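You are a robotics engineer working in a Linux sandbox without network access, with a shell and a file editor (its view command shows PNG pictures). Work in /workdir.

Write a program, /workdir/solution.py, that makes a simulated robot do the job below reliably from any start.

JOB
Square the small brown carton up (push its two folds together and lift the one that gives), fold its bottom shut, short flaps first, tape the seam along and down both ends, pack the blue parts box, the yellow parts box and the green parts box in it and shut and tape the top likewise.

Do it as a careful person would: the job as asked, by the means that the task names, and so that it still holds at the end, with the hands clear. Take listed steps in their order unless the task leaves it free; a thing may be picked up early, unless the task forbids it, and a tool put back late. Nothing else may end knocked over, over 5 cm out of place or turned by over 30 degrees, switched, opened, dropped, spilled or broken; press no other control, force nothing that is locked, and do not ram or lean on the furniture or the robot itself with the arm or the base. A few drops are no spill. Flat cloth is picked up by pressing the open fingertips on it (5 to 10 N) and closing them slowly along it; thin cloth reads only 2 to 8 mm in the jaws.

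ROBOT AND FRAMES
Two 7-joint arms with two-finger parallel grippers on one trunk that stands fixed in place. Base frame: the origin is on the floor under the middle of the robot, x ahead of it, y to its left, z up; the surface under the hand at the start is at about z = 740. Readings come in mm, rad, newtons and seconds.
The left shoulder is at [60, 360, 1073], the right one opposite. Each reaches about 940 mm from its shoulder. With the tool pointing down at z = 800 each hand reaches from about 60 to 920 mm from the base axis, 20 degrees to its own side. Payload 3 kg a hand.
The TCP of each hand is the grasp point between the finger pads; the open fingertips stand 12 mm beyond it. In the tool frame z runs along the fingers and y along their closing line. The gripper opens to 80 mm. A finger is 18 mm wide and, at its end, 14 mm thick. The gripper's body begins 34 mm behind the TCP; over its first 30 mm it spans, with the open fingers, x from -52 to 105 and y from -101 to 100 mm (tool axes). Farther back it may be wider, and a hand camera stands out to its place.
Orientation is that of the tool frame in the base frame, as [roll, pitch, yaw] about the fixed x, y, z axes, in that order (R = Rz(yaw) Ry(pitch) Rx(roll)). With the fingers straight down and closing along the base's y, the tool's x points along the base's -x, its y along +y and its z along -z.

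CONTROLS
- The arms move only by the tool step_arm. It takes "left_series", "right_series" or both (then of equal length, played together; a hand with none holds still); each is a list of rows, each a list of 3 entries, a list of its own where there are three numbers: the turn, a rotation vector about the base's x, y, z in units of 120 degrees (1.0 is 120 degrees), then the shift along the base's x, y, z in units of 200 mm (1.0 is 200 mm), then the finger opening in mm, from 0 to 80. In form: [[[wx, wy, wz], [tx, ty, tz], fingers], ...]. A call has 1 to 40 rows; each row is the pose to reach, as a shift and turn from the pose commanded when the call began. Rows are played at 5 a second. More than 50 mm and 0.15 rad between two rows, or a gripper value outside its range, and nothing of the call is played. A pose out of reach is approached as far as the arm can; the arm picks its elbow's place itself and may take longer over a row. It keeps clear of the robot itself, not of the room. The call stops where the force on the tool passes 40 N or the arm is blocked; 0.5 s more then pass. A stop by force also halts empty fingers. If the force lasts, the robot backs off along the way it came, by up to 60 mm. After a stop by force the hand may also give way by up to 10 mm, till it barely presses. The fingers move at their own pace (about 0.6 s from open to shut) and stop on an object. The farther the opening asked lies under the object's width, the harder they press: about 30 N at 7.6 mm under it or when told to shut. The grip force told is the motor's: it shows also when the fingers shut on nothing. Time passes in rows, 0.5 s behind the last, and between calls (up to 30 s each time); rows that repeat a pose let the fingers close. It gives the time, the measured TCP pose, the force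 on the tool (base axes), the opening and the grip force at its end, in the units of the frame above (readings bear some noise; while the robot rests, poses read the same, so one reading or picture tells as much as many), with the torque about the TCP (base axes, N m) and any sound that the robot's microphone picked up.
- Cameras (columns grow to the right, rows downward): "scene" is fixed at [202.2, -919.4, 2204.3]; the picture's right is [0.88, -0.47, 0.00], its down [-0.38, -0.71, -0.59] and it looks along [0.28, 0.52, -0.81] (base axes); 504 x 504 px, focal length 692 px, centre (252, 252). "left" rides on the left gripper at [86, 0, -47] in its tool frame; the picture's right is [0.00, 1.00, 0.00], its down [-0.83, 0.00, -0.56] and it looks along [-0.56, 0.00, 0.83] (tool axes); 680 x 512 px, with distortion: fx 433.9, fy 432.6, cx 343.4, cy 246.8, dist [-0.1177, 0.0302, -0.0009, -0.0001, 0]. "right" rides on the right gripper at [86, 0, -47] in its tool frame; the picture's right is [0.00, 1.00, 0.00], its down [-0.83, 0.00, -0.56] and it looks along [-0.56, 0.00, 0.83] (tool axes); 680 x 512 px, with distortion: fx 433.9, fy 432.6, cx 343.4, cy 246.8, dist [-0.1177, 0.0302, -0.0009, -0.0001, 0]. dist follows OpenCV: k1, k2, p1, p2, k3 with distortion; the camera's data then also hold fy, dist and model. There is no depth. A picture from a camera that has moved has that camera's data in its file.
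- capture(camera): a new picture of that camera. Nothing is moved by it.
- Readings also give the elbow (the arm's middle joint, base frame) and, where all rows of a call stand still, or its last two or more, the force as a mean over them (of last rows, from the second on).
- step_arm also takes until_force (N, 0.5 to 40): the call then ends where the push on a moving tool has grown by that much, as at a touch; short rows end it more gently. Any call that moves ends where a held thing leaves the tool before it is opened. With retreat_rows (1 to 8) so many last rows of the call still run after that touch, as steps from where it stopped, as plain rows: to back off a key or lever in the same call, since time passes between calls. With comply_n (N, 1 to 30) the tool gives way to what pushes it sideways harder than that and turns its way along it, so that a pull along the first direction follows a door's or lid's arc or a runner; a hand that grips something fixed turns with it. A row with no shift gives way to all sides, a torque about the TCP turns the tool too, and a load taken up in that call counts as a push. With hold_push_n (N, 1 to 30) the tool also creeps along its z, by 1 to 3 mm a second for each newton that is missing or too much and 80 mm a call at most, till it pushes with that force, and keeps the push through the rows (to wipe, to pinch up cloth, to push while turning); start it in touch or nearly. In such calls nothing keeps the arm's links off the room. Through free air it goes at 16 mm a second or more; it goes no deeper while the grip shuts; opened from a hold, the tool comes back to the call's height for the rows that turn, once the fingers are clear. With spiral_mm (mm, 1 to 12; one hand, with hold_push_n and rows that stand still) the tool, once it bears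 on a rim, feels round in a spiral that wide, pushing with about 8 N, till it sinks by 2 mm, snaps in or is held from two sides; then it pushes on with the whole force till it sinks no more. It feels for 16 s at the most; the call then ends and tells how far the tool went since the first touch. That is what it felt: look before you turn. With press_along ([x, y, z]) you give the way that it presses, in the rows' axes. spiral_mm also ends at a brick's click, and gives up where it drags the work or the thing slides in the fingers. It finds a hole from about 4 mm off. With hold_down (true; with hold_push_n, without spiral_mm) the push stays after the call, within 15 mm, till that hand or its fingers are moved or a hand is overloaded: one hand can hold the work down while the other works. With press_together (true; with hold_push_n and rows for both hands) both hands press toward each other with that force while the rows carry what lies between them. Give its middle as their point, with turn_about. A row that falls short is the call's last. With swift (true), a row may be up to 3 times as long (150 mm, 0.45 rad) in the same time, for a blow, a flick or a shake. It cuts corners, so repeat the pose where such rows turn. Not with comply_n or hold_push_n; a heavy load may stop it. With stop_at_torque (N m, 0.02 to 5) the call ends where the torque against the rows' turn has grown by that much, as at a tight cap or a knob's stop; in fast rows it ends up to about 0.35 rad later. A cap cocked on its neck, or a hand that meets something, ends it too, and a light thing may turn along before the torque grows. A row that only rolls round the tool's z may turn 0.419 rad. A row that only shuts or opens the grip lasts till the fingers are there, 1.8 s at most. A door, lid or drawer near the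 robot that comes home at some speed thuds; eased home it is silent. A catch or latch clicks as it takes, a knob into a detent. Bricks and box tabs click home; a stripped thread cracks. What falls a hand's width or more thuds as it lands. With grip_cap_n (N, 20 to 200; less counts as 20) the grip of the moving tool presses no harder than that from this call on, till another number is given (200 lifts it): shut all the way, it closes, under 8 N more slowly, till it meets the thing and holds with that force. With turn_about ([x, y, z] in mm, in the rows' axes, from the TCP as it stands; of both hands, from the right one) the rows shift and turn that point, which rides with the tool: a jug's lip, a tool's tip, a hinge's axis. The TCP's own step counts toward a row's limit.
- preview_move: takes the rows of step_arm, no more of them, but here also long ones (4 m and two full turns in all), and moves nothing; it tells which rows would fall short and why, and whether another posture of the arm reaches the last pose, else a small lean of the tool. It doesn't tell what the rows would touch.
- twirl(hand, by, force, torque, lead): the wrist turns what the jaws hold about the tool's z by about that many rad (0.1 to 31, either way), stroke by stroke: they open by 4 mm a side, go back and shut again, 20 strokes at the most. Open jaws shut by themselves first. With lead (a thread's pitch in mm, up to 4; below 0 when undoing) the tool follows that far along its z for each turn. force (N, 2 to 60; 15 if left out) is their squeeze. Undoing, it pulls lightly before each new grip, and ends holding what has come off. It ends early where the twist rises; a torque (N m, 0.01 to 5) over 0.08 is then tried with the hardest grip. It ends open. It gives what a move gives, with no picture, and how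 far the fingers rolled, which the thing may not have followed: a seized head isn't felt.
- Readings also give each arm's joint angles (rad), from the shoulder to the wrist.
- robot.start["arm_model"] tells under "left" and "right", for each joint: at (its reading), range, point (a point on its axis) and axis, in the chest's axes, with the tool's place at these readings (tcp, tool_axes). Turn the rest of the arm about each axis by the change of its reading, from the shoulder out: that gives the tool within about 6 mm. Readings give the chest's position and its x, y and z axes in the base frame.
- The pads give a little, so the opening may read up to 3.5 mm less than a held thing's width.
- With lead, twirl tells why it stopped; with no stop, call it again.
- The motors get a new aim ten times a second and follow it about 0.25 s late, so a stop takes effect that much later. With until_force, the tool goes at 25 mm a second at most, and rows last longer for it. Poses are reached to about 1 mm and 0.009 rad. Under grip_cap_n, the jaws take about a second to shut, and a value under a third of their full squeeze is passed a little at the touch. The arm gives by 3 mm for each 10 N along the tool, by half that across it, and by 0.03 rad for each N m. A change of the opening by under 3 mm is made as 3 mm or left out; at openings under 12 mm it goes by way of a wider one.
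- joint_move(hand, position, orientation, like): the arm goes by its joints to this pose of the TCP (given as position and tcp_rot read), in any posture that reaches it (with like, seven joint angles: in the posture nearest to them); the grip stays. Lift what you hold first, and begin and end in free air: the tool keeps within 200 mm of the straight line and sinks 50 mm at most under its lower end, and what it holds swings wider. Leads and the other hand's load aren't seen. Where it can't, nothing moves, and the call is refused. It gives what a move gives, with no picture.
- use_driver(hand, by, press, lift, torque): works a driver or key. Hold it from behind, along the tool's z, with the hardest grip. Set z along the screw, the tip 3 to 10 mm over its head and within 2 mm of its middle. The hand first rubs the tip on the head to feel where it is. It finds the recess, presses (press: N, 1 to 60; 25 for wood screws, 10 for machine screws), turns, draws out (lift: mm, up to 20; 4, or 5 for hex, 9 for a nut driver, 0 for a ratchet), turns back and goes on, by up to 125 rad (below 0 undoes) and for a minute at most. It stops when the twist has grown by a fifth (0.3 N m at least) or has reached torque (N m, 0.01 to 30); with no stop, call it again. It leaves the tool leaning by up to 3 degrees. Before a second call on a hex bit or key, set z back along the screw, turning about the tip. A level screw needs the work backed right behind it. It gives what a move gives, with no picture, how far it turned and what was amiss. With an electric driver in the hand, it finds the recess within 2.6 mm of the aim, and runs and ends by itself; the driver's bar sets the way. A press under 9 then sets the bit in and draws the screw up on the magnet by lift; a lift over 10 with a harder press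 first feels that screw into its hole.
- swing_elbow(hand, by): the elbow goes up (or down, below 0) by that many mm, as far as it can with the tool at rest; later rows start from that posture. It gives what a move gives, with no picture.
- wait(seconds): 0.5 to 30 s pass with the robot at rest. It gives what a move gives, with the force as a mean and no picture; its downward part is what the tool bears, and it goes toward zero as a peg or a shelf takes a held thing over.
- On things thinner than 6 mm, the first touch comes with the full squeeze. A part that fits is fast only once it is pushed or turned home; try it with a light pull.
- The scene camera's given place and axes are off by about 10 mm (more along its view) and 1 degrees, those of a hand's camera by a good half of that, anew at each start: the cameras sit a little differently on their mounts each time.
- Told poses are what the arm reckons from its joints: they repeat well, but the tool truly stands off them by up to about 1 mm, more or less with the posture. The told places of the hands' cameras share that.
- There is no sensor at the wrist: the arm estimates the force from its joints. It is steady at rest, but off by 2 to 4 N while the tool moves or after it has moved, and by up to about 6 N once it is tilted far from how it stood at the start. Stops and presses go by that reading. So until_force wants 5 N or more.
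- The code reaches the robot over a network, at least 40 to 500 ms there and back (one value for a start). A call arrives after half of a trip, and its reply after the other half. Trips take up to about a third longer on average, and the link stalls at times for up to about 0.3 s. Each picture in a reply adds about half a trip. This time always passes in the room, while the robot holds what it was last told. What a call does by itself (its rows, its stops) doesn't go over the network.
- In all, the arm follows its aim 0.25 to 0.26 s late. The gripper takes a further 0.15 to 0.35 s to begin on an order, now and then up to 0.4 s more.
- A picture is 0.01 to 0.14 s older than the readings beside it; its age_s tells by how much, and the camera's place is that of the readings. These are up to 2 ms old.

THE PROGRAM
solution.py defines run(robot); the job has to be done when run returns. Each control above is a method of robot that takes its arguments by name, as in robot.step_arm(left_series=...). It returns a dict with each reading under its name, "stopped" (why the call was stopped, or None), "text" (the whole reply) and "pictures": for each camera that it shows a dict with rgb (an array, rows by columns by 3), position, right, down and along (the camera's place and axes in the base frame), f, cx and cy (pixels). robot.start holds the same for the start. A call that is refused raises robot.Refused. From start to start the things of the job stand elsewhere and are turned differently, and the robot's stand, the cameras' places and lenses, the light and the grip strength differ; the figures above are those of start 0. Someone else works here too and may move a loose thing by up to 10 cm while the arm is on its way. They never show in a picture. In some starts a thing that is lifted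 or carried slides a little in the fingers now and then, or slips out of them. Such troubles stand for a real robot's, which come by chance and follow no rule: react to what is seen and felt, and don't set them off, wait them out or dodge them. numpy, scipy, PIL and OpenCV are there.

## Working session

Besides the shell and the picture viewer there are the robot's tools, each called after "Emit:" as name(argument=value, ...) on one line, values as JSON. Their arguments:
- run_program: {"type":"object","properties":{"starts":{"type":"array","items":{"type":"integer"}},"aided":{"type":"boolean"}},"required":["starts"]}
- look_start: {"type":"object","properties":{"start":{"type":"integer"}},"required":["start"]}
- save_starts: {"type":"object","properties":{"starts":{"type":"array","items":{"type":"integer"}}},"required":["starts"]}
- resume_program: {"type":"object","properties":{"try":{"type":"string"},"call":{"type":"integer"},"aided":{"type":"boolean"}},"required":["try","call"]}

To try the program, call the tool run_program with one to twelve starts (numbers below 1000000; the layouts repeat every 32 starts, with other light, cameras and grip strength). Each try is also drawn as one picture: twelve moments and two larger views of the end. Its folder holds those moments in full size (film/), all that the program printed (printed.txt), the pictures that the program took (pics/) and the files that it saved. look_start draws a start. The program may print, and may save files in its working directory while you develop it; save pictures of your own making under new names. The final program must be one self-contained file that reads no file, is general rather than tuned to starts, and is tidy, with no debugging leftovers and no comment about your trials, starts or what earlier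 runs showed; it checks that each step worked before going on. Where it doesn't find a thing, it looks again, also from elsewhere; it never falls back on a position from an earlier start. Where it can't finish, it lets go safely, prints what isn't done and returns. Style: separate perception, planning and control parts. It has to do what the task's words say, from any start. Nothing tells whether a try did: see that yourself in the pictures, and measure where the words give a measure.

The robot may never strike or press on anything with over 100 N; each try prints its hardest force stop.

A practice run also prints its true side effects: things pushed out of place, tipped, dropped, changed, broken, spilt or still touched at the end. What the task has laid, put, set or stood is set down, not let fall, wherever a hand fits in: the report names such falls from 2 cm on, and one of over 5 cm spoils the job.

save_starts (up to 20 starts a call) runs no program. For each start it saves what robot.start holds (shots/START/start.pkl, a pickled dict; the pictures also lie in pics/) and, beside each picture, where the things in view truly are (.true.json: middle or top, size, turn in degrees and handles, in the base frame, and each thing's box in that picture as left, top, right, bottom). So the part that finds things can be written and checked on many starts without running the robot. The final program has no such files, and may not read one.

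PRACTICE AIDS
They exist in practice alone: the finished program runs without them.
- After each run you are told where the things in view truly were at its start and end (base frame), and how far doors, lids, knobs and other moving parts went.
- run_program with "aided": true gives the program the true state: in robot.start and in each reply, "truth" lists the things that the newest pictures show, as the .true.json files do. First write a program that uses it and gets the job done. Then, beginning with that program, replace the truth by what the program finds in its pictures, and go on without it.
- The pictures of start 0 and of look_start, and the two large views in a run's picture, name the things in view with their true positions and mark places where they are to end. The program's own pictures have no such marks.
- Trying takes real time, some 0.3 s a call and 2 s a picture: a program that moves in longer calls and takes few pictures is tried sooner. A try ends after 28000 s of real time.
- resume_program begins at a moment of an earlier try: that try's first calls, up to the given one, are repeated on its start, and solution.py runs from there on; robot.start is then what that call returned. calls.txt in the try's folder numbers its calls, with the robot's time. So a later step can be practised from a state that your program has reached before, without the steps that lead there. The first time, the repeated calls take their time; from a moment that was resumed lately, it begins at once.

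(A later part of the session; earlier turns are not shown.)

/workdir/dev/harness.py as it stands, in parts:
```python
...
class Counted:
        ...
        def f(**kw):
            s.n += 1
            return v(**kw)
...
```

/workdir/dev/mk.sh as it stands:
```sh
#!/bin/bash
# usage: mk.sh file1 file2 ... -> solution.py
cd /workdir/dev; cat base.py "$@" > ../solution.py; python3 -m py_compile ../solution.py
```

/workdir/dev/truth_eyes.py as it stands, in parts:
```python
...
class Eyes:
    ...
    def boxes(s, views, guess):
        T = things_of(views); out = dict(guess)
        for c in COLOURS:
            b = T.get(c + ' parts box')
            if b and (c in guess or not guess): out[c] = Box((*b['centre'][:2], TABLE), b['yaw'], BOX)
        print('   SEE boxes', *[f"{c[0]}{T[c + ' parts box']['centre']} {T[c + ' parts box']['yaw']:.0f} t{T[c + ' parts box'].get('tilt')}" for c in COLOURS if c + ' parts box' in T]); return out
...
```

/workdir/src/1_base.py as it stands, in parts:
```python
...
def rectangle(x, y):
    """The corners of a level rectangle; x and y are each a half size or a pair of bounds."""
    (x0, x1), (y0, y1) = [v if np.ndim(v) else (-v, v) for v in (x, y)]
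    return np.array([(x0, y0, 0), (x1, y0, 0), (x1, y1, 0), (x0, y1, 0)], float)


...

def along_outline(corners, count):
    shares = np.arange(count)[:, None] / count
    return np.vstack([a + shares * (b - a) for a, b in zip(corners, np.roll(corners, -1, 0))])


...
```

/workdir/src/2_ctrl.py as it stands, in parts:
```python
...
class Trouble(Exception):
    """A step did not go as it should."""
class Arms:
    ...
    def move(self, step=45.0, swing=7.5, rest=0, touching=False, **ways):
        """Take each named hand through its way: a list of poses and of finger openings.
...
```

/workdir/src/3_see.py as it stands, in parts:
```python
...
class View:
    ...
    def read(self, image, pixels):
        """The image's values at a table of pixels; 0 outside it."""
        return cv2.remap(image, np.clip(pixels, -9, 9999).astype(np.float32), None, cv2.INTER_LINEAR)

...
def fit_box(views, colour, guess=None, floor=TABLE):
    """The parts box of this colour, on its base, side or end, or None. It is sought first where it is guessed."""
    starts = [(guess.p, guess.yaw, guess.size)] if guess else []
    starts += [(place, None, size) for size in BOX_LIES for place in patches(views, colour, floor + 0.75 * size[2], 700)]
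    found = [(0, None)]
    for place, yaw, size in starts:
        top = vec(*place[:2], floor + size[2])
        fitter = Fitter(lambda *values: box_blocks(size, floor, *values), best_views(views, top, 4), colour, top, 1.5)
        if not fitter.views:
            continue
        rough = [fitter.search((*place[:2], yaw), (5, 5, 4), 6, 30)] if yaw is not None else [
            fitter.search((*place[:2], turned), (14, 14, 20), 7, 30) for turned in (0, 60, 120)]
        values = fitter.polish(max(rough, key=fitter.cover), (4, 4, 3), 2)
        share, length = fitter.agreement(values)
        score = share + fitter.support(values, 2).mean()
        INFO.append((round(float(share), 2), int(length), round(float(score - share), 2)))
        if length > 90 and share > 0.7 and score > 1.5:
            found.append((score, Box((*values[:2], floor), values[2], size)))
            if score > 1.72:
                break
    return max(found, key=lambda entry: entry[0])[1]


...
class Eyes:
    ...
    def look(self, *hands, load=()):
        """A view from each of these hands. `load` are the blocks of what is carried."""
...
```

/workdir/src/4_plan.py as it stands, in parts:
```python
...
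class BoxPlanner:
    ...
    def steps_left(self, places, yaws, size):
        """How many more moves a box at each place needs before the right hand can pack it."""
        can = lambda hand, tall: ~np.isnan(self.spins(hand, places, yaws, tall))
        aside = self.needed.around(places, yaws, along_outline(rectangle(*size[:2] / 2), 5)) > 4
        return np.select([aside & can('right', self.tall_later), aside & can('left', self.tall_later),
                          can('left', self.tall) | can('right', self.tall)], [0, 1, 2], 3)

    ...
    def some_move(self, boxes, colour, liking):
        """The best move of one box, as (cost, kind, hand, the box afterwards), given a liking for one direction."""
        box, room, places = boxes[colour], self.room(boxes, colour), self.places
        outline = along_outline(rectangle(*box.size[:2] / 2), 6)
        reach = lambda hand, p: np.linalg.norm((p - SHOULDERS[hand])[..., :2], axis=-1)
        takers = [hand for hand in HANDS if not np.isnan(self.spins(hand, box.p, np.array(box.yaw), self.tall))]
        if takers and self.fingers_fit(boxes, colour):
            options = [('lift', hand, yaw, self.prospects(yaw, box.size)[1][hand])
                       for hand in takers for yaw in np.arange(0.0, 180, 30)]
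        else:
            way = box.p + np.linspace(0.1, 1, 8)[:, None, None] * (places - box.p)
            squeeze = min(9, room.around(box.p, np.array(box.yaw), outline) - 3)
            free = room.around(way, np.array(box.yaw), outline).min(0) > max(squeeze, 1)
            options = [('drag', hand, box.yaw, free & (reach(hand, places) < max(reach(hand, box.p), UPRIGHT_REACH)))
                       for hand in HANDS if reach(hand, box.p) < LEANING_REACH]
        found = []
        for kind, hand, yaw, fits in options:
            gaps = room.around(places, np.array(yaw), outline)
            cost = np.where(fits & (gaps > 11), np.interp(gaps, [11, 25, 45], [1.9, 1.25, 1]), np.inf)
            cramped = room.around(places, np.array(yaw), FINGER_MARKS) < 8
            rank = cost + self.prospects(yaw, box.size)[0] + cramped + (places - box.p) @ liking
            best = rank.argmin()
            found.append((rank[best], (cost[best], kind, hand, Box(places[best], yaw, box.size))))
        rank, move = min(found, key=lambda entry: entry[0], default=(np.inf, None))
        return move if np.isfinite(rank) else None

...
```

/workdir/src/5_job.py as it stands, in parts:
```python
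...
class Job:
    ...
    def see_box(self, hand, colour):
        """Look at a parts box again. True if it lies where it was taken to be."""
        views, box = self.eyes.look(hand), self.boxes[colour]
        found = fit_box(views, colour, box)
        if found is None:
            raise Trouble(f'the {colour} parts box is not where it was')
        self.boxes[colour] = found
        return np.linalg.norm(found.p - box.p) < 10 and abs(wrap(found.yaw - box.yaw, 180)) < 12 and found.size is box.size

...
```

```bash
        arms = self.arms
        if not self.pick(hand, colour, planner):
            return False
        start, end = arms.aim[hand], grasp_pose(goal, float(planner.spins(hand, goal.p, np.array(goal.yaw), planner.tall)))
        between = [start.blend(end, share) for share in np.linspace(0, 1, 20)]
        cramped = min(planner.tall.around(pose.p, np.array(pose.spin), HAND_OUTLINE) for pose in between) < 3
        up = (self.headroom() - start.p[2] if cramped else 60) * Z
        arms.move(**{hand: [start + up, end + up, end + 15 * Z]}, step=30)
        self.eyes.look(hand)
        self.check_hold(hand, goal.size)
        self.set_box(hand, end, goal.size)
        self.boxes[colour] = goal
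        return self.see_box(hand, colour)

    def drag_box(self, colour, hand, goal):
        arms = self.arms
        arms.opening[hand] = 0.0
        back = lambda box, above: -0.35 * (above - 12) * unit((box.p - SHOULDERS[hand]) * (1, 1, 0))
        if not self.approach(hand, colour, lambda box, above: drag_pose(hand, box, box.p, above) + back(box, above), (110, 12)):
            return False
        box = self.boxes[colour]
        arms.move(**{hand: drag_pose(hand, box, box.p, -3)}, step=4, rest=1, touching=True)
        arms.move(**{hand: drag_pose(hand, box, goal.p + 3 * unit(goal.p - box.p), -3)}, step=9, rest=1, touching=True)
        arms.move(**{hand: drag_pose(hand, box, goal.p, 110)}, step=30)
        self.boxes[colour] = goal
        return self.see_box(hand, colour)

    def pack(self):
        """Lay the next parts box in the carton: the first two go to its ends, the last one between them."""
        arms, colour, end = self.arms, next(iter(self.boxes)), (1, -1, 0)[len(self.packed)]
        planner = packing_planner(self.clutter, self.carton)
        self.arrange(planner, {colour: 0})
        if not self.pick('right', colour, planner):
            return
        size, (along, roll) = self.boxes[colour].size, PACKING[end]
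        rest = CARD + (size[2] - GRASP_DEPTH) * cos(roll) + size[1] / 2 * sin(abs(roll)) + 2.7 * (end < 0)
        arms.move(right=self.high_way('right', packing_pose(self.carton, 285, roll, roll)), step=30)
        self.watch('left')
        self.check_hold('right', size)
        carton = self.see_carton(*HANDS, load=[held_box_blocks(arms.measured('right'), size)])
        arms.move(right=packing_pose(carton, 245, roll, roll))
        way = [packing_pose(carton, 110, roll, roll), packing_pose(carton, rest + 14, along, roll)]
        if arms.move(right=way, step=5, rest=1, touching=True, until_force=10):
            raise Trouble('something is in the way in the carton')
        arms.move(right=packing_pose(carton, rest - 1, along, roll), step=3, rest=1, touching=True, until_force=8)
        self.put_down = None
        arms.grip('right', size[1] + 16)
        arms.move(right=packing_pose(carton, rest + 36, along - 4 * end, roll), step=10, touching=True)
        if end:
            self.push_to_end(end)
        arms.move(right=[packing_pose(carton, 85, 0, 0), packing_pose(carton, 250, 0, 0), carton.pose((50, 0, 215), 180, 18, 0)], step=20)
        views = self.eyes.look(*HANDS)
        self.carton = fit_carton(views, carton)[1] or carton
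        box = fit_box(views[1:], colour, Box(carton.points((20, 85 * end, 0)), carton.yaw, size), TABLE + 2 * CARD)
        if box is None:
            raise Trouble(f'the {colour} parts box is not in the carton')
        self.packed[colour] = box
        del self.boxes[colour]

    def push_to_end(self, end):
        """Go down beside the box that was just laid in, and shove it to the carton's end by opening the fingers."""
        arms, carton, beside = self.arms, self.carton, PACKING[-end]
        arms.move(right=[0, packing_pose(carton, 78, *beside)], step=8, swing=4, rest=2, touching=True)
        arms.move(right=packing_pose(carton, 52, *beside), step=6, touching=True)
        way = [packing_pose(carton, 48, 4 * -end, 3), packing_pose(carton, 42, 9 * end, 2)]
        way += [item for opening in range(10, 81, 10) for item in (opening, way[-1])]
        arms.move(right=way, step=5, swing=3, rest=2, touching=True)


def run(robot):
    Job(robot).run()
E
python3 - <<'E'
def edit(p):
    global s,path
    path=p; s=open(p).read()
def save(): open(path,'w').write(s)
def rep(a,b):
    global s
    assert s.count(a)==1,(s.count(a),a)
    s=s.replace(a,b)
edit('/workdir/src/3_see.py')
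rep('''def fit_carton(views, guess, loose):
    """How well the carton fits near a guess, and the carton, or None. `loose` tells how unsure the opening and the flaps' angles are."""
    fitter, start = carton_fitter(views, guess), carton_values(guess)
    loose, found = np.maximum(loose, 0.01), [(0, None)]
''','''def looseness(carton):
    """How far off the opening and the flaps' angles may be: a flap that has been bent rests anywhere, unless it is held shut."""
    if carton.opening < 10:
        return np.full(5, 0.01)
    return np.append(3, np.select([carton.flaps < 15, carton.flaps == 90], [2, 0.5], 10))


def fit_carton(views, guess, loose=None):
    """How well the carton fits near a guess, and the carton as it fits best, or None."""
    fitter, start = carton_fitter(views, guess), carton_values(guess)
    loose, found = looseness(guess) if loose is None else np.maximum(loose, 0.01), [(0, None)]
''')
rep('''def carton_stays(''','''def find_carton(views, last, bottom_taped):
    """The carton in any state that it may have got into since it was last seen, or None."""
    flat = last.with_flaps(dict.fromkeys(range(4), 0)) if last and last.p[2] == TABLE else Carton((700, -200, TABLE), 0, 2)
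    flat.opening = 2
    if last is None:
        guesses = [(flat, None)]
    elif bottom_taped:
        guesses = [(Carton((*last.p[:2], RIM_BOTTOM_UP), last.yaw, 88, [90] * 4), None), (Carton((*last.p[:2], RIM_UPRIGHT), last.yaw, 88), None),
                   (Carton((*last.p[:2], RIM_UPRIGHT), last.yaw, 88, [45] * 4), [3] + [25] * 4)]
    else:
        guesses = [(flat, None), (Carton(flat.p, flat.yaw, 60, (0, 20, 0, 0)), (25, 2, 20, 2, 2))]
        if last.p[2] > TABLE:
            guesses = [(Carton(last.p, last.yaw, 86, [45] * 4), [4] + [25] * 4)] + guesses
    found = [(0, None)]
    for guess, loose in [(last, None)] * (last is not None) + guesses:
        found.append(fit_carton(best_views(views, guess.points((0, -80 * (guess.p[2] == TABLE), 0)), 4), guess, loose))
        if found[-1][0] > 1.72:
            break
    return max(found, key=lambda entry: entry[0])[1]


def carton_stays(''')
rep('''def hand_blocks(''','''def held_box_blocks(pose, size):
    return placed([block(size[0] / 2 + 15, size[1] / 2 + 3, (-12, size[2] + 5))], pose.p, pose.R)


def hand_blocks(''')
save()
edit('/workdir/src/4_plan.py')
rep("TAPE_START = (","GUN_WAITS = Pose((580, -500, 1000))\nTAPE_START = (")
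save()
E
```

```text
(no output)
```

Emit:
run_program(starts=[41], aided=true)

```text
start 41: the program ran to its end; ended at 359 s after 196 calls; force stops 0; side effects: none; picture: runs/059_start41/film.png
truly, at the start (base frame, mm): small brown carton middle [676.0, -310.0, 742.0], turned -79.0 degrees; blue parts box middle [655.0, -23.0, 760.0], turned 90.0 degrees; small brown carton inside top [633.0, -319.0, 828.0], turned -79.0 degrees; yellow parts box middle [851.0, -108.0, 760.0], turned -15.0 degrees; green parts box middle [750.0, 11.0, 760.0], turned -120.0 degrees; small brown carton left bottom flap middle [581.0, -294.0, 749.0], turned to 0.0 degrees (shut 90.0, open 0.0); small brown carton front bottom flap middle [584.0, -329.0, 742.0], turned to 0.0 degrees (shut 90.0, open 0.0); red button middle [640.0, 180.0, 746.0], turned -90.0 degrees; blue upper shell middle [760.0, 160.0, 750.0], turned 5.0 degrees; small brown carton back bottom flap middle [618.0, -495.0, 752.0], turned to 0.0 degrees (shut 90.0, open 0.0); cream shaft socket middle [633.0, 259.0, 750.0], turned -80.0 degrees; white catch middle [699.0, 265.0, 745.0], turned -105.0 degrees; small brown carton left wall middle [670.0, -276.0, 749.0], turned to 2.0 degrees (shut 90.0, open 0.0); small brown carton right bottom flap middle [628.0, -529.0, 745.0], turned to -0.0 degrees (shut 90.0, open 0.0); steel spring middle [695.0, 345.0, 744.0], turned -90.0 degrees; yellow lock block middle [620.0, 355.0, 748.0], turned -70.0 degrees
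truly, at the end (base frame, mm): small brown carton middle [676.0, -310.0, 742.0], turned -79.0 degrees; blue parts box middle [608.0, 30.0, 760.0], turned 90.0 degrees; small brown carton inside top [633.0, -319.0, 828.0], turned -79.0 degrees; yellow parts box middle [851.0, -108.0, 760.0], turned -15.0 degrees; green parts box middle [636.0, 271.0, 780.0], turned -90.0 degrees; yellow lock block middle [620.0, 355.0, 748.0], turned -70.0 degrees; small brown carton back bottom flap middle [618.0, -495.0, 752.0], turned to 0.0 degrees (shut 90.0, open 0.0); small brown carton right bottom flap middle [628.0, -529.0, 745.0], turned to -0.0 degrees (shut 90.0, open 0.0); steel spring middle [695.0, 345.0, 744.0], turned -90.0 degrees; white catch middle [699.0, 265.0, 745.0], turned -105.0 degrees; red button middle [640.0, 180.0, 746.0], turned -90.0 degrees; small brown carton back wall middle [710.0, -477.0, 752.0], turned to 178.0 degrees (shut 90.0, open 0.0); small brown carton front bottom flap middle [584.0, -329.0, 742.0], turned to 0.0 degrees (shut 90.0, open 0.0); blue lower shell middle [755.0, 470.0, 752.0], turned -10.0 degrees; small brown carton left bottom flap middle [581.0, -294.0, 749.0], turned to 0.0 degrees (shut 90.0, open 0.0)
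truly, parts that move: small brown carton left bottom flap turns from 90 (shut) to 0 (open) degrees: 0 at the start, 0 to 0 on the way, 0 at the end; small brown carton front bottom flap turns from 90 (shut) to 0 (open) degrees: 0 at the start, 0 to 0 on the way, 0 at the end; small brown carton back bottom flap turns from 90 (shut) to 0 (open) degrees: 0 at the start, 0 to 0 on the way, 0 at the end; small brown carton left wall turns from 90 (shut) to 0 (open) degrees: 2 at the start, 2 to 2 on the way, 2 at the end; small brown carton right bottom flap turns from 90 (shut) to 0 (open) degrees: -0 at the start, -0 to -0 on the way, -0 at the end; small brown carton left top flap turns from 90 (shut) to 0 (open) degrees: 0 at the start, 0 to 0 on the way, 0 at the end; small brown carton front top flap turns from 90 (shut) to 0 (open) degrees: 0 at the start, 0 to 0 on the way, 0 at the end; small brown carton back wall turns from 90 (shut) to 0 (open) degrees: 178 at the start, 178 to 178 on the way, 178 at the end
[24] ! moved green  [750.  11. 760.] -> [842.  43. 760.] tilt 0 in pick
[24] Trouble in square_up: the green parts box is not where it was.
[79] Trouble in square_up: the green parts box is not where it was.
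[135] Trouble in look_round: not found: green.
[193] Trouble in look_round: not found: green.
[196] Not done: squaring the carton up; shutting and taping its bottom; packing the blue parts box; packing the yellow parts box; packing the green parts box; shutting and taping its top.
```

```bash
cd /workdir; cut -c1-220 runs/059*/log.txt | head -50; python3 dev/show.py 059 3 0.6 pick liftbox; cp runs/059*/clutter.png /tmp/c.png
```

```text
== look_round @0 t=0
CALIB True [(array([-0.5,  0.6, -0.3, -0.5,  2.5, -0.2]), [0.05999999865889549, 0.1599999964237213]), (array([-0.3, -0.2, -0.1, -0.8, -3. ,  7.8]), [0.05000000074505806, 0.1599999964237213])] 1.6s
    [18] CARTON look_round [ 675.7 -309.8  740. ] 11.2 op2.2 [-0. -0.  0. -0.] err[-0.2  0.2  0.2  0.2] [-0. -0.  0. nan] (8, 0.54, 6678, 0.23) (35, 0.98, 6289, 0.72) 2.5s 
    [18] GUN [ 714.3 -709.4  769. ] 25.1 err [-2.   1.5  0.1] (0.97, 859) 0.2s
    [18] BOX blue [654.6 -22.2 740. ] 90 40 err [-0.4  0.8 -0.4]  (0.92, 1231, 0.98) 0.4s 
    [18] BOX yellow [ 850.6 -108.3  740. ] 164 40 err [-0.4 -0.3 -1.3]  (0.86, 867, 0.97) 0.3s 
    [18] BOX green [748.5  11.6 740. ] 60 40 err [-1.5  0.6  0.2]  (0.77, 1285, 0.98) 0.3s 
== square_up @20 t=34
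  PLAN [('green', 'lift', 'left', [644.0, 102.0], 30), ('yellow', 'drag', 'right', [764.0, 54.0], 164), ('blue', 'lift', 'left', [632.0, 270.0], 90)] 4.3s
    [22] BOX green [748.9  10.7 740. ] 60 40 err [-1.1 -0.3 -0.5]  (1.0, 393, 0.97) 0.1s 
! moved green  [750.  11. 760.] -> [842.  43. 760.] tilt 0 in pick
    [24] BOX green None err None  (0.16, 249, 0.1) (0.67, 123, 0.89) (0.81, 93, 0.42) 0.2s ([842.0, 43.0, 760.0], 0)
Trouble in square_up: the green parts box is not where it was.
== look_round @26 t=51
    [44] CARTON look_round [ 675.6 -310.3  740. ] 11.1 op2.1 [-0. -0.  0. -0.] err[-0.5 -0.2  0.1  0.1] [-0. -0.  0. nan] (8, 0.99, 5869, 0.74) 1.1s 
    [44] GUN [ 713.  -709.9  769. ] 24.9 err [-3.3  1.6 -0.1] (0.98, 1131) 0.4s
    [44] BOX blue [654.5 -22.2 740. ] 90 40 err [-0.5  0.8 -0.4]  (0.94, 1050, 0.98) 0.3s 
    [44] BOX yellow [ 850.2 -108.2  740. ] 164 40 err [-0.8 -0.2 -0.7]  (0.77, 930, 0.98) 0.2s 
    [44] BOX green [841.4  44.  740. ] 59 40 err [-0.6  1.  -0.7]  (0.08, 1102, 0.34) (0.73, 1077, 0.98) 11 more 2.8s 
== square_up @47 t=86
  PLAN [('blue', 'lift', 'left', [608.0, 30.0], 90), ('green', 'drag', 'left', [668.0, -90.0], 59), ('green', 'lift', 'left', [632.0, 270.0], 90), ('yellow', 'drag', 'right', [728.0, 66.0], 164)] 6.6s
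    [49] BOX blue [654.8 -22.7 740. ] 90 40 err [-0.2  0.3 -0.3]  (1.0, 390, 0.97) 0.1s 
    [51] BOX blue [655.1 -23.4 740. ] 90 40 err [ 0.1 -0.4 -0.2]  (1.0, 331, 0.97) 0.1s 
    HELD liftbox blue  c[ 7.7 -0.1 12.2]  tilt 0 g51.0
    [59] BOX blue [607.8  30.6 740. ] 90 40 err [-0.2  0.6 -0.1]  (1.0, 394, 0.97) 0.1s 
    [61] BOX green [841.5  43.6 740. ] 60 40 err [-0.5  0.6 -0.2]  (1.0, 358, 0.97) 0.1s 
    [63] BOX green [840.8  43.4 740. ] 60 40 err [-1.2  0.4 -0.3]  (0.99, 195, 0.94) 0.1s 
  [64] drag_box:1692 | l lag[ 0.1 -0.3  2.8] F[-0.6 -1.7  4.4] g0.0   
  [65] drag_box:1693 | l lag[-0.8 -1.   2.5] F[-0.9 -1.6  7. ] g0.0   
    [67] BOX green [668.  -90.7 740. ] 59 40 err [-1.   1.3  0.2]  (0.99, 270, 0.97) 0.1s 
    [69] BOX green [668.5 -91.4 740. ] 59 40 err [-0.5  0.6  0.2]  (1.0, 394, 0.97) 0.1s 
    [71] BOX green [668.3 -92.2 740. ] 59 40 err [-0.7 -0.2  0.4]  (1.0, 328, 0.96) 0.1s 
  [74] lift_box:1678 | l lag[1.4 0.5 3.9] F[-2.6  0.3  8.6] g51.0   
    HELD liftbox green c[ 8.1  0.6 12. ]  tilt 0 g51.0
  [76] set_box:1666 | l lag[ 2.7 -2.   8.4] F[-1.6  1.  25. ] g51.0   
  [77] set_box:1667 | l lag[ 2.9 -2.1  8.9] F[-1.1 -0.3  1.6] g66.0   
  [78] set_box:1668 | l lag[-0.8  0.1 -3.9] F[-0.6 -0.5  0.2] g66.0   
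    [79] BOX green None err None  (0.54, 288, 0.88) (0.7, 111, 0.71) (0.34, 220, 0.38) (0.59, 90, 0.5) 0.3s ([636.0, 271.0, 780.0], 0)
Trouble in square_up: the green parts box is not where it was.
== look_round @81 t=154
    [99] CARTON look_round [ 675.6 -310.1  740. ] 11.1 op2.1 [-0. -0.  0. -0.] err[-0.4 -0.   0.1  0.1] [-0. -0.  0. nan] (8, 0.99, 5869, 0.75) 1.0s 
    [99] GUN [ 714.3 -709.3  769. ] 24.7 err [-1.9  1.5 -0.3] (0.97, 1158) 0.4s
    [99] BOX blue [607.4  31.  740. ] 89 40 err [-0.6  1.  -0.7]  (0.93, 1080, 0.98) 0.3s 
    [99] BOX yellow [ 850.  -108.1  740. ] 164 40 err [-1.  -0.1 -0.5]  (0.75, 919, 0.99) 0.2s 
    [99] BOX green None err None  (0.49, 1030, 0.87) (0.48, 1023, 0.88) 8 more 2.1s ([636.0, 271.0, 780.0], 0)
    [117] CARTON look_round [ 675.9 -310.5  740. ] 11.2 op2.1 [ 0. -0.  0. -0.] err[-0.2 -0.4  0.2  0.1] [ 0. nan  0. -0.] (8, 0.98, 6702, 0.8) 1.2s 
    [117] GUN [ 714.  -709.5  769. ] 24.9 err [-2.2  1.5 -0.1] (0.98, 1494) 0.4s
    [117] BOX blue [607.4  30.6 740. ] 90 40 err [-0.6  0.6 -0.4]  (0.92, 1045, 0.98) 0.3s 
    [117] BOX yellow [ 850.7 -107.7  740. ] 164 40 err [-0.3  0.3 -1. ]  (0.92, 807, 0.98) 0.2s 
    [117] BOX green None err None  (0.6, 1126, 0.92) (0.57, 1125, 0.92) 9 more 2.7s ([636.0, 271.0, 780.0], 0)
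12 ok
```

View /tmp/m.png

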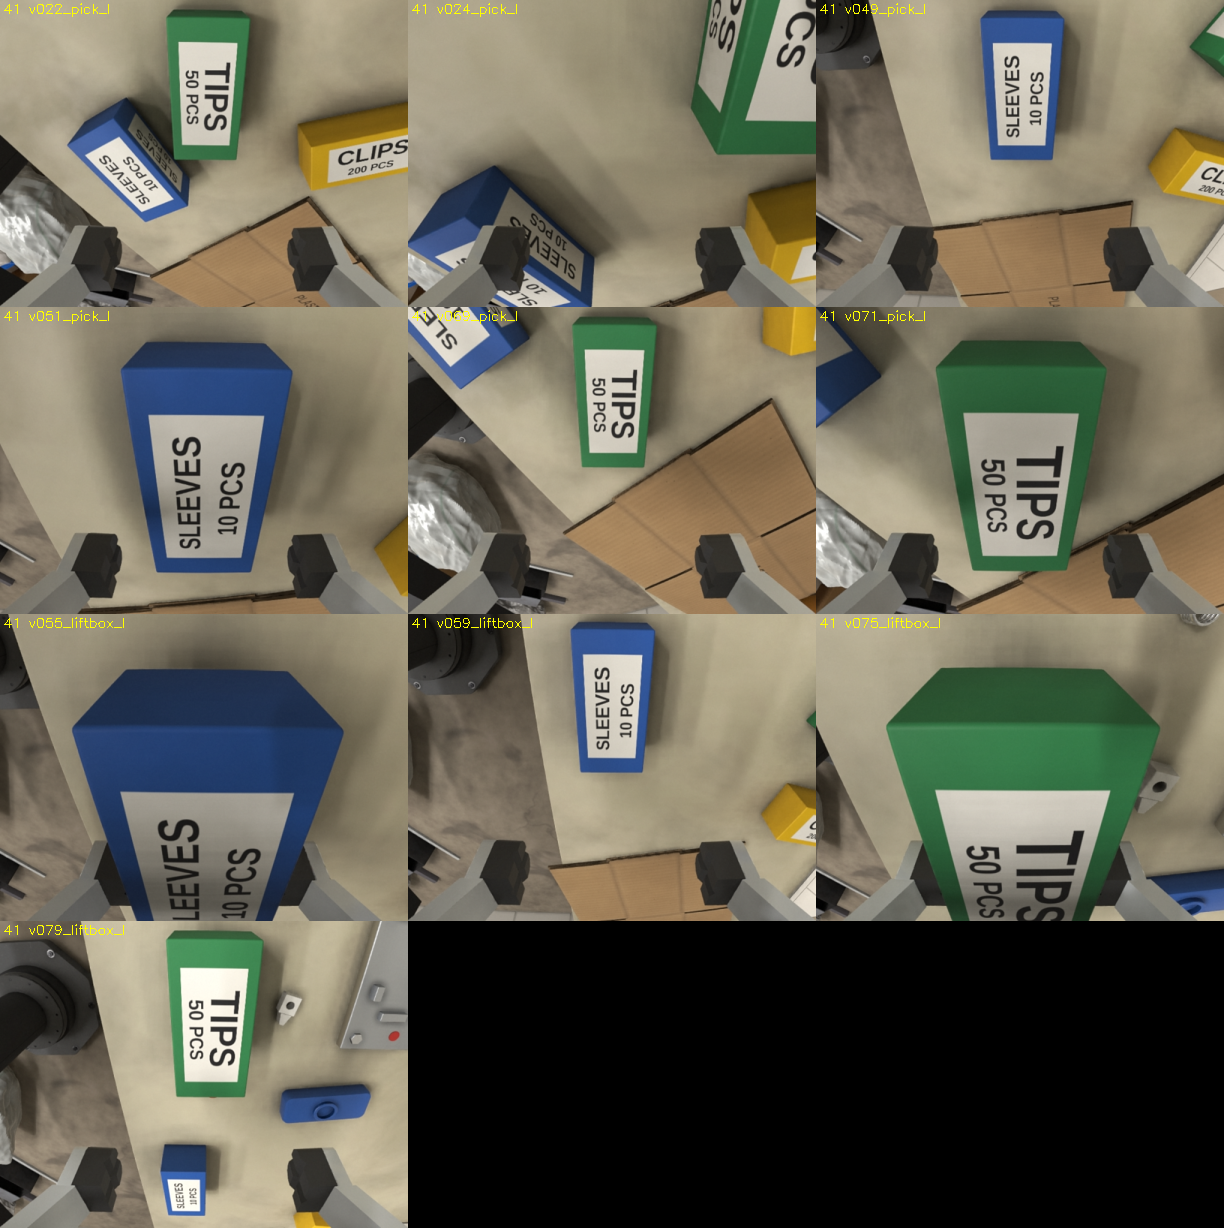

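```bash
cd /workdir; cat > dev/ed.py <<'E'
class ed:
    def __init__(s,name): s.p='/workdir/'+(name if '/' in name else 'src/'+name+'.py'); s.s=open(s.p).read()
    def __enter__(s): return s
    def __exit__(s,t,*a):
        if t is None: open(s.p,'w').write(s.s)
    def rep(s,a,b,n=1):
        assert s.s.count(a)==n,(s.s.count(a),a); s.s=s.s.replace(a,b)
    def between(s,a,b,new):
        i=s.s.index(a); j=s.s.index(b,i) if b else len(s.s); s.s=s.s[:i]+new+s.s[j:]
E
cat > /tmp/e.py <<'E'
exec(open('/workdir/dev/ed.py').read())
with ed('1_base') as f:
    f.between("def along_outline(","\n# ====",'''def over_rectangle(x, y):
    """Points spread over a level rectangle with these half sizes."""
    return np.array([(a, b, 0) for a in np.linspace(-x, x, 7) for b in np.linspace(-y, y, 4)])

''')
with ed('4_plan') as f:
    f.rep("along_outline(rectangle(*size[:2] / 2), 5)","over_rectangle(*size[:2] / 2)")
    f.rep("outline = along_outline(rectangle(*box.size[:2] / 2), 6)","outline = over_rectangle(*box.size[:2] / 2)")
with ed('3_see') as f:
    f.rep("share > 0.7 and score > 1.5:","share > 0.62 and score > 1.58:")
with ed('5_job') as f:
    f.between("        views, box = self.eyes.look(hand), self.boxes[colour]","        self.boxes[colour] = found",'''        box = self.boxes[colour]
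        found = fit_box(self.eyes.look(hand), colour, box)
        if found is None:
            self.arms.move(**{hand: self.arms.aim[hand] + 170 * Z})
            found = fit_box(self.eyes.look(hand), colour, box)
        if found is None:
            raise Trouble(f'the {colour} parts box is not where it was')
''')
E
python3 /tmp/e.py; dev/mk.sh
```

```text
(no output)
```

Emit:
run_program(starts=[41,57], aided=true)

```text
start 41: the program ran to its end; ended at 223 s after 83 calls; force stops 0; side effects: none; picture: runs/060_start41/film.png
truly, at the start (base frame, mm): small brown carton middle [676.0, -310.0, 742.0], turned -79.0 degrees; blue parts box middle [655.0, -23.0, 760.0], turned 90.0 degrees; small brown carton inside top [633.0, -319.0, 828.0], turned -79.0 degrees; yellow parts box middle [851.0, -108.0, 760.0], turned -15.0 degrees; green parts box middle [750.0, 11.0, 760.0], turned -120.0 degrees; small brown carton left bottom flap middle [581.0, -294.0, 749.0], turned to 0.0 degrees (shut 90.0, open 0.0); small brown carton front bottom flap middle [584.0, -329.0, 742.0], turned to 0.0 degrees (shut 90.0, open 0.0); red button middle [640.0, 180.0, 746.0], turned -90.0 degrees; blue upper shell middle [760.0, 160.0, 750.0], turned 5.0 degrees; small brown carton back bottom flap middle [618.0, -495.0, 752.0], turned to 0.0 degrees (shut 90.0, open 0.0); cream shaft socket middle [633.0, 259.0, 750.0], turned -80.0 degrees; white catch middle [699.0, 265.0, 745.0], turned -105.0 degrees; small brown carton left wall middle [670.0, -276.0, 749.0], turned to 2.0 degrees (shut 90.0, open 0.0); small brown carton right bottom flap middle [628.0, -529.0, 745.0], turned to -0.0 degrees (shut 90.0, open 0.0); steel spring middle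 [695.0, 345.0, 744.0], turned -90.0 degrees; yellow lock block middle [620.0, 355.0, 748.0], turned -70.0 degrees
truly, at the end (base frame, mm): small brown carton middle [676.0, -310.0, 742.0], turned -79.0 degrees; blue parts box middle [655.0, -23.0, 760.0], turned 90.0 degrees; small brown carton inside top [633.0, -319.0, 828.0], turned -79.0 degrees; yellow parts box middle [851.0, -108.0, 760.0], turned -15.0 degrees; green parts box middle [750.0, 11.0, 760.0], turned -120.0 degrees; yellow lock block middle [620.0, 355.0, 748.0], turned -70.0 degrees; small brown carton back bottom flap middle [618.0, -495.0, 752.0], turned to 0.0 degrees (shut 90.0, open 0.0); small brown carton right bottom flap middle [628.0, -529.0, 745.0], turned to -0.0 degrees (shut 90.0, open 0.0); cream shaft socket middle [633.0, 259.0, 750.0], turned -80.0 degrees; steel spring middle [695.0, 345.0, 744.0], turned -90.0 degrees; white catch middle [699.0, 265.0, 745.0], turned -105.0 degrees; red button middle [640.0, 180.0, 746.0], turned -90.0 degrees; small brown carton back wall middle [710.0, -477.0, 752.0], turned to 178.0 degrees (shut 90.0, open 0.0); small brown carton front bottom flap middle [584.0, -329.0, 742.0], turned to 0.0 degrees (shut 90.0, open 0.0); blue lower shell middle [755.0, 470.0, 752.0], turned -10.0 degrees; small brown carton left bottom flap middle [581.0, -294.0, 749.0], turned to 0.0 degrees (shut 90.0, open 0.0)
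truly, parts that move: small brown carton left bottom flap turns from 90 (shut) to 0 (open) degrees: 0 at the start, 0 to 0 on the way, 0 at the end; small brown carton front bottom flap turns from 90 (shut) to 0 (open) degrees: 0 at the start, 0 to 0 on the way, 0 at the end; small brown carton back bottom flap turns from 90 (shut) to 0 (open) degrees: 0 at the start, 0 to 0 on the way, 0 at the end; small brown carton left wall turns from 90 (shut) to 0 (open) degrees: 2 at the start, 2 to 2 on the way, 2 at the end; small brown carton right bottom flap turns from 90 (shut) to 0 (open) degrees: -0 at the start, -0 to -0 on the way, -0 at the end; small brown carton left top flap turns from 90 (shut) to 0 (open) degrees: 0 at the start, 0 to 0 on the way, 0 at the end; small brown carton front top flap turns from 90 (shut) to 0 (open) degrees: 0 at the start, 0 to 0 on the way, 0 at the end; small brown carton back wall turns from 90 (shut) to 0 (open) degrees: 178 at the start, 178 to 178 on the way, 178 at the end
[20] Trouble in square_up: there is no way to get the parts boxes within reach.
[41] Trouble in square_up: there is no way to get the parts boxes within reach.
[62] Trouble in square_up: there is no way to get the parts boxes within reach.
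[83] Trouble in square_up: there is no way to get the parts boxes within reach.
[83] Not done: squaring the carton up; shutting and taping its bottom; packing the blue parts box; packing the yellow parts box; packing the green parts box; shutting and taping its top.

start 57: the program ran to its end; ended at 888 s after 438 calls; force stops 0; side effects: none; picture: runs/060_start57/film.png
truly, at the start (base frame, mm): small brown carton middle [725.0, -290.0, 742.0], turned -89.0 degrees; blue parts box middle [604.0, 9.0, 760.0], turned 96.0 degrees; small brown carton inside top [680.0, -291.0, 828.0], turned -89.0 degrees; yellow parts box middle [695.0, 5.0, 760.0], turned -69.0 degrees; green parts box middle [788.0, 98.0, 760.0], turned 93.0 degrees; red button middle [640.0, 230.0, 746.0], turned -90.0 degrees; blue upper shell middle [760.0, 210.0, 750.0], turned 5.0 degrees; cream shaft socket middle [633.0, 309.0, 750.0], turned -80.0 degrees; white catch middle [699.0, 315.0, 745.0], turned -105.0 degrees; small brown carton left bottom flap middle [634.0, -257.0, 749.0], turned to 0.0 degrees (shut 90.0, open 0.0); small brown carton front bottom flap middle [631.0, -292.0, 742.0], turned to 0.0 degrees (shut 90.0, open 0.0); steel spring middle [695.0, 395.0, 744.0], turned -90.0 degrees; yellow lock block middle [620.0, 405.0, 748.0], turned -70.0 degrees; small brown carton back bottom flap middle [635.0, -462.0, 752.0], turned to 0.0 degrees (shut 90.0, open 0.0); small brown carton left wall middle [724.0, -255.0, 749.0], turned to 2.0 degrees (shut 90.0, open 0.0); small brown carton right bottom flap middle [639.0, -497.0, 745.0], turned to -0.0 degrees (shut 90.0, open 0.0)
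truly, at the end (base frame, mm): small brown carton middle [661.0, -297.0, 792.0], turned 170.0 degrees; blue parts box middle [587.0, -175.0, 767.0], turned 80.0 degrees; green parts box middle [788.0, 98.0, 760.0], turned 93.0 degrees; yellow lock block middle [620.0, 405.0, 748.0], turned -70.0 degrees; cream shaft socket middle [633.0, 309.0, 750.0], turned -80.0 degrees; small brown carton front top flap middle [661.0, -296.0, 886.0], turned to 0.3 degrees (shut 90.0, open 0.0); steel spring middle [695.0, 395.0, 744.0], turned -90.0 degrees; red button middle [640.0, 230.0, 746.0], turned -90.0 degrees; white catch middle [699.0, 315.0, 745.0], turned -105.0 degrees; small brown carton right top flap middle [553.0, -189.0, 882.0], turned to -0.0 degrees (shut 90.0, open 0.0)
truly, parts that move: small brown carton left bottom flap turns from 90 (shut) to 0 (open) degrees: 0 at the start, 0 to 116.9 on the way, 89.8 at the end; small brown carton front bottom flap turns from 90 (shut) to 0 (open) degrees: 0 at the start, -3.7 to 90.3 on the way, 90.1 at the end; small brown carton back bottom flap turns from 90 (shut) to 0 (open) degrees: 0 at the start, -3 to 90.3 on the way, 90.1 at the end; small brown carton left wall turns from 90 (shut) to 0 (open) degrees: 2 at the start, 2 to 90.1 on the way, 87.7 at the end; small brown carton right bottom flap turns from 90 (shut) to 0 (open) degrees: -0 at the start, -0.4 to 119.3 on the way, 89.8 at the end; small brown carton back wall turns from 90 (shut) to 0 (open) degrees: 178 at the start, 89.9 to 178 on the way, 92.3 at the end; small brown carton right wall turns from 90 (shut) to 0 (open) degrees: 2 at the start, 2 to 90.1 on the way, 87.7 at the end; small brown carton left top flap turns from 90 (shut) to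 0 (open) degrees: 0 at the start, 0 to 0 on the way, 0 at the end
[262] Trouble in pack: the yellow parts box is not in the carton.
[319] Trouble in look_round: not found: yellow.
[377] Trouble in look_round: not found: yellow.
[434] Trouble in look_round: not found: yellow.
[438] Not done: packing the yellow parts box; packing the green parts box; shutting and taping its top.
```

```bash
cd /workdir; grep -v "look_round \[\|^  \[" runs/060_start57/log.txt | sed 's/  */ /g' | cut -c1-190 | head -90;  python3 dev/show.py 060_start57 4 0.5 pack_
```

```text
== look_round @0 t=0
CALIB True [(array([ -0.3, -0.4, 0.6, 1.8, 1.7, -11.4]), [0.05000000074505806, 0.09000000357627869]), (array([-0.3, 1. , -0.1, -5.2, -0.9, 1.3]), [0.07999999821186066, 0.11999999731779099])]
 [18] GUN [ 704.3 -696.8 769. ] 7.3 err [-1.2 -0.6 -0.7] (0.97, 817) 0.2s
 [18] BOX blue [604.7 8.2 740. ] 95 40 err [ 0.7 -0.8 -0.5] (0.9, 1242, 0.98) 0.4s 
 [18] BOX yellow [695.4 3.9 740. ] 110 40 err [ 0.4 -1.1 -0.5] (0.88, 1162, 0.99) 0.3s 
 [18] BOX green [788.7 96.5 740. ] 93 40 err [ 0.7 -1.5 0.2] (1.0, 1237, 0.99) 0.3s 
== square_up @19 t=32
 PLAN [('blue', 'lift', 'left', [608.0, 126.0], 90), ('yellow', 'lift', 'left', [692.0, 102.0], 90)] 2.4s
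 [21] BOX blue [604.7 8.2 740. ] 96 40 err [ 0.7 -0.8 -0.2] (1.0, 369, 0.97) 0.1s 
 [23] BOX blue [604.2 7.6 740. ] 96 40 err [ 0.2 -1.4 -0.2] (0.99, 292, 0.96) 0.1s 
 HELD liftbox blue c[ 9. -0. 14.6] tilt 1 g50.6
 [31] BOX blue [609. 126.5 740. ] 90 40 err [ 0. -0.5 -0.4] (1.0, 369, 0.97) 0.1s 
 [33] BOX yellow [696. 3.9 740. ] 111 40 err [ 1. -1.1 -0.2] (1.0, 369, 0.98) 0.1s 
 [35] BOX yellow [695.7 3.6 740. ] 111 40 err [ 0.7 -1.4 -0.2] (0.99, 297, 0.97) 0.1s 
 HELD liftbox yello c[ 7.6 -0.2 12.5] tilt 0 g50.6
 [43] BOX yellow [691.9 101. 740. ] 90 40 err [-0.1 -1. 0.3] (1.0, 369, 0.98) 0.1s 
 [47] CARTON see_carton [ 725.1 -290.3 740. ] 1.1 op1.9 [ 0. -0. 0. -0.] err[ 0.1 -0.3 0.1 -0.1] [ 0. -0. 0. -0.] (8, 1.0, 2324, 0.77) 0.6s 
 [49] STAYS slide_carton True (1.0, 1071) off [ 0.1 -0.3]
 [55] CARTON see_carton [ 637.5 -241.8 740. ] 1.4 op1.9 [ 0. -0. -0. 0.] err[ 0.4 -0.8 -0.6 -0.1] [-0. -0. -0. 0.] (8, 0.91, 2621, 0.75) 0.7s 
== square_up @55 t=84
 [59] CARTON see_carton [ 638. -242.4 740. ] 1.2 op1.9 [ 0. -0. -0. 0.] err[ 1. -1.4 -0.8 -0.1] [-0. -0. -0. 0.] (8, 1.0, 2093, 0.83) 0.6s 
 [62] STAYS push_folds True (1.0, 938) off [ 1. -1.4]
 [68] CARTON see_carton [ 638. -239.6 740. ] 2.0 op89.4 [ 1. 0. -1. -0.] err[-0. -0.6 0. 0.2] [ 1. 0. -1. -0.] (8, 0.88, 843, 0.8) 0.5s 
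 [75] CARTON see_carton [ 641.4 -226.5 740. ] 0.6 op84.2 [ 1. 42. -4. 1.] err[ 1.4 -1.5 -0.4 0. ] [ 4. -0. -3. 1.] (8, 0.98, 2957, 0.79) 0.7s 
== stand_up @75 t=133
 [77] STAYS stand_up True (0.99, 1736) off [ 1.4 -1.5]
 [89] CARTON see_carton [ 669.1 -209.5 923. ] 80.6 op82.6 [-4. 40. 0. -1.] err[-0.5 -0.2 -0.3 -0.2] [-0. -2. 0. -1.] (8, 0.94, 2716, 0.86) 0.9s 
== fold_short @89 t=168
 [92] STAYS fold_short True (0.9, 1330) off [-0.5 -0.2]
 [98] CARTON see_carton [ 675.4 -216.5 923. ] 76.6 op87.5 [-2. 40. -1. 94.] err[-1. -0.1 -0. -0.2] [-0. -2. 1. -2.] (8, 0.94, 2635, 0.88) 0.8s 
== fold_short @98 t=187
 [101] STAYS fold_short True (0.96, 1323) off [-1. -0.1]
 [107] CARTON see_carton [ 667.8 -211.8 923. ] 76.5 op87.7 [-2. 88. -1. 63.] err[-0.3 -0.4 0.4 -0. ] [-0. -1. 0. 1.] (8, 0.97, 2656, 0.87) 0.8s 
== fold_long @107 t=208
 [112] STAYS fold_long True (0.99, 1109) off [-0.3 -0.4]
 [123] CARTON see_carton [ 674. -218.2 923. ] 76.1 op87.7 [-2. 83. 44. 88.] err[-0.7 -0.2 -0. 0. ] [-1. -1. 0. -1.] (8, 0.94, 1872, 0.88) 0.8s 
== fold_long @123 t=249
 [126] STAYS fold_long True (1.0, 980) off [-0.7 -0.2]
 [134] CARTON see_carton [ 671.2 -229.5 923. ] 76.2 op87.5 [44. 87. 38. 86.] err[-0.8 -0.9 0.1 -0.2] [-1. -2. 0. -2.] (8, 0.97, 1610, 0.93) 0.9s 
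== tape_seam @134 t=267
 [140] CARTON see_carton [ 671.2 -229. 923. ] 76.2 op87.3 [89. 89. 89. 91.] err[-0.3 -0.8 0.1 -0.4] [-1. -1. -1. 1.] (8, 0.97, 1326, 0.9) 0.6s 
 [143] GUN [ 703.6 -696.9 769. ] 7.9 err [-2. -0.6 -0.1] (1.0, 412) 0.1s
 [145] GUN None err None (0.99, 213) 0.1s
 [147] GUN [ 703.6 -696.7 769. ] 7.7 err None (1.0, 505) 0.1s
 HELD laytape red t c[-38.8 17.6 0.5] h[54.6 0.3 0.6] tilt 90 g22.0
 HELD laytape red t c[-38.8 17.3 0.6] h[54.2 -0.1 0.5] tilt 90 g22.0
 HELD laytape red t c[-39.3 17.6 0.3] h[54.8 -0.1 0.2] tilt 1 g22.0
 [173] GUN [ 703.8 -697.2 769. ] 7.9 err [-2.8 -0.8 -0.1] (1.0, 415) 0.1s
 [179] CARTON inspect_tape [ 678.3 -230.7 923. ] 78.0 op87.5 [76. 90. 88. 90.] err[-0.7 -0.5 0.1 -0.2] [-14. -0. -2. -0.] (8, 0.97, 1886, 0.86) 0.6s 
 [179] TAPE 1.00 [54, 54, 54, 55, 54, 55, 54, 54, 53, 54, 54, 54, 54, 54, 53, 53, 52, 53, 51, 51, 51, 51, 52] [40, 42, 41, 44, 45, 46, 47, 48, 47, 49, 47, 47, 47, 45, 43, 42, 38, 35, 31, 25,
 [182] TAPE 1.00 [16, 17, 17, 17, 21, 21, 21, 22, 22]
 [185] TAPE 1.00 [54, 54, 50, 49, 50, 53, 51, 49, 49]
== turn_over @186 t=412
 [190] STAYS turn_over True (0.55, 759) off [-0.7 -0.5]
 [200] CARTON see_carton [ 670.7 -211. 839.6] 79.8 op92.1 [-0. -0. 1. -0.] err[-1. -0.4 0.2 -0.2] [-1. -0. 0. -0.] (8, 0.97, 2124, 0.87) 0.6s 
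== pack @203 t=456
 [205] BOX blue [608.8 126.7 740. ] 89 40 err [-0.2 -0.3 -0.9] (0.99, 289, 0.97) 0.1s 
 [207] BOX blue [608.8 126.7 740. ] 89 40 err [-0.2 -0.3 -1.4] (0.87, 327, 0.86) 0.1s 
 HELD pack blue c[ 6.2 0.4 12.8] tilt 14 g50.6
 [213] CARTON see_carton [ 670.4 -211. 839.6] 80.0 op91.9 [-1. -0. 1. -0.] err[-1. -0.1 0.5 -0.4] [-2. -0. 0. -0.] (8, 0.97, 1414, 0.86) 0.6s 
 [224] CARTON pack [ 670. -211.2 839.6] 79.9 op92.0 [-2. 0. 1. -0.] err[-1.2 -0.3 0.3 -0.3] [-2. 0. 0. -0.] (8, 0.98, 2159, 0.88) 0.7s 
 [224] BOX blue [ 582. -177.1 746.6] 80 52 err [-2. -2.1 0.3] (0.95, 84, 0.94) (0.95, 84, 0.94) (0.89, 91, 0.93) 0.2s 
== pack @224 t=505
 PLAN [('yellow', 'lift', 'left', [704.0, -6.0], 120)] 0.4s
 [228] BOX yellow [692.3 100.9 740. ] 90 40 err [ 0.3 -1.1 0.2] (1.0, 369, 0.98) 0.1s 
 [230] BOX yellow [692. 100.9 740. ] 90 40 err [-0. -1.1 0.2] (0.99, 295, 0.97) 0.1s 
 HELD liftbox yello c[ 7.2 0.7 11.7] tilt 0 g50.6
 [238] BOX yellow [704.7 -7. 740. ] 120 40 err [ 0.7 -1. -0.3] (1.0, 366, 0.97) 0.1s 
 [242] BOX yellow [703.6 -6.6 740. ] 120 40 err [-0.4 -0.6 -0.4] (0.87, 295, 0.98) 0.1s 
 [244] BOX yellow [702.7 -8.2 740. ] 119 40 err [-1.3 -2.2 -0.8] (0.83, 325, 0.74) (0.89, 241, 0.72) (0.77, 229, 0.38) 0.2s 
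 HELD pack yello c[ 4.7 -0.3 12.5] tilt 3 g50.6
 [250] CARTON see_carton [ 670.5 -211.2 839.6] 79.8 op92.1 [-1. -0. 1. -0.] err[-1.1 -0.7 0.2 -0.2] [-2. -0. 1. -0.] (8, 0.97, 1582, 0.86) 0.5s 
 [262] CARTON pack [ 673.1 -211.7 839.6] 79.8 op92.0 [-2. 0. 1. -0.] err[-0.8 0.2 0.2 -0.3] [-2. 0. 0. -0.] (8, 0.98, 2173, 0.87) 0.7s 
 [262] BOX yellow None err None (0.23, 18, 0.98) (0.62, 54, 0.96) (0.64, 115, 0.91) (0.21, 61, 0.35) 0.3s ([762.0, -206.0, 767.0], 0)
Trouble in pack: the yellow parts box is not in the carton.
== look_round @265 t=598
 [283] GUN [ 704.2 -696.8 769. ] 7.6 err [-2.3 -0.4 -0.4] (0.98, 936) 0.4s
 [283] BOX yellow None err None (0.0, 981, 0.18) (0.18, 48, 0.77) 8 more 2.1s ([762.0, -206.0, 767.0], 0)
 [283] BOX green [788.9 96.3 740. ] 93 40 err [ 0.9 -1.7 0.2] (1.0, 928, 0.99) 0.2s 
 [301] GUN [ 703.4 -697. 769. ] 7.3 err [-3.1 -0.5 -0.7] (0.97, 1423) 0.4s
 [301] BOX yellow None err None (0.0, 976, 0.07) (0.78, 33, 0.89) 10 more 2.6s ([762.0, -206.0, 767.0], 0)
 [301] BOX green [789.4 96.3 740. ] 93 40 err [ 1.4 -1.7 0.3] (1.0, 916, 0.99) 0.2s 
 [319] GUN [ 703.4 -697. 769. ] 7.3 err [-3.1 -0.5 -0.7] (0.97, 1423) 0.4s
 [319] BOX yellow None err None (0.0, 976, 0.07) (0.64, 82, 0.99) 10 more 2.8s ([762.0, -206.0, 767.0], 0)
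 [319] BOX green [789.5 96.5 740. ] 93 40 err [ 1.5 -1.5 0.1] (1.0, 961, 0.99) 0.3s 
Trouble in look_round: not found: yellow.
== look_round @323 t=696
 [341] GUN [ 704.6 -697.1 769. ] 7.3 err [-2. -0.8 -0.7] (0.98, 924) 0.4s
 [341] BOX yellow None err None (0.0, 975, 0.1) (0.19, 37, 0.76) 8 more 2.1s ([762.0, -206.0, 767.0], 0)
 [341] BOX green [788.8 96.4 740. ] 93 40 err [ 0.8 -1.6 0.2] (1.0, 936, 0.99) 0.2s 
8 ok
```

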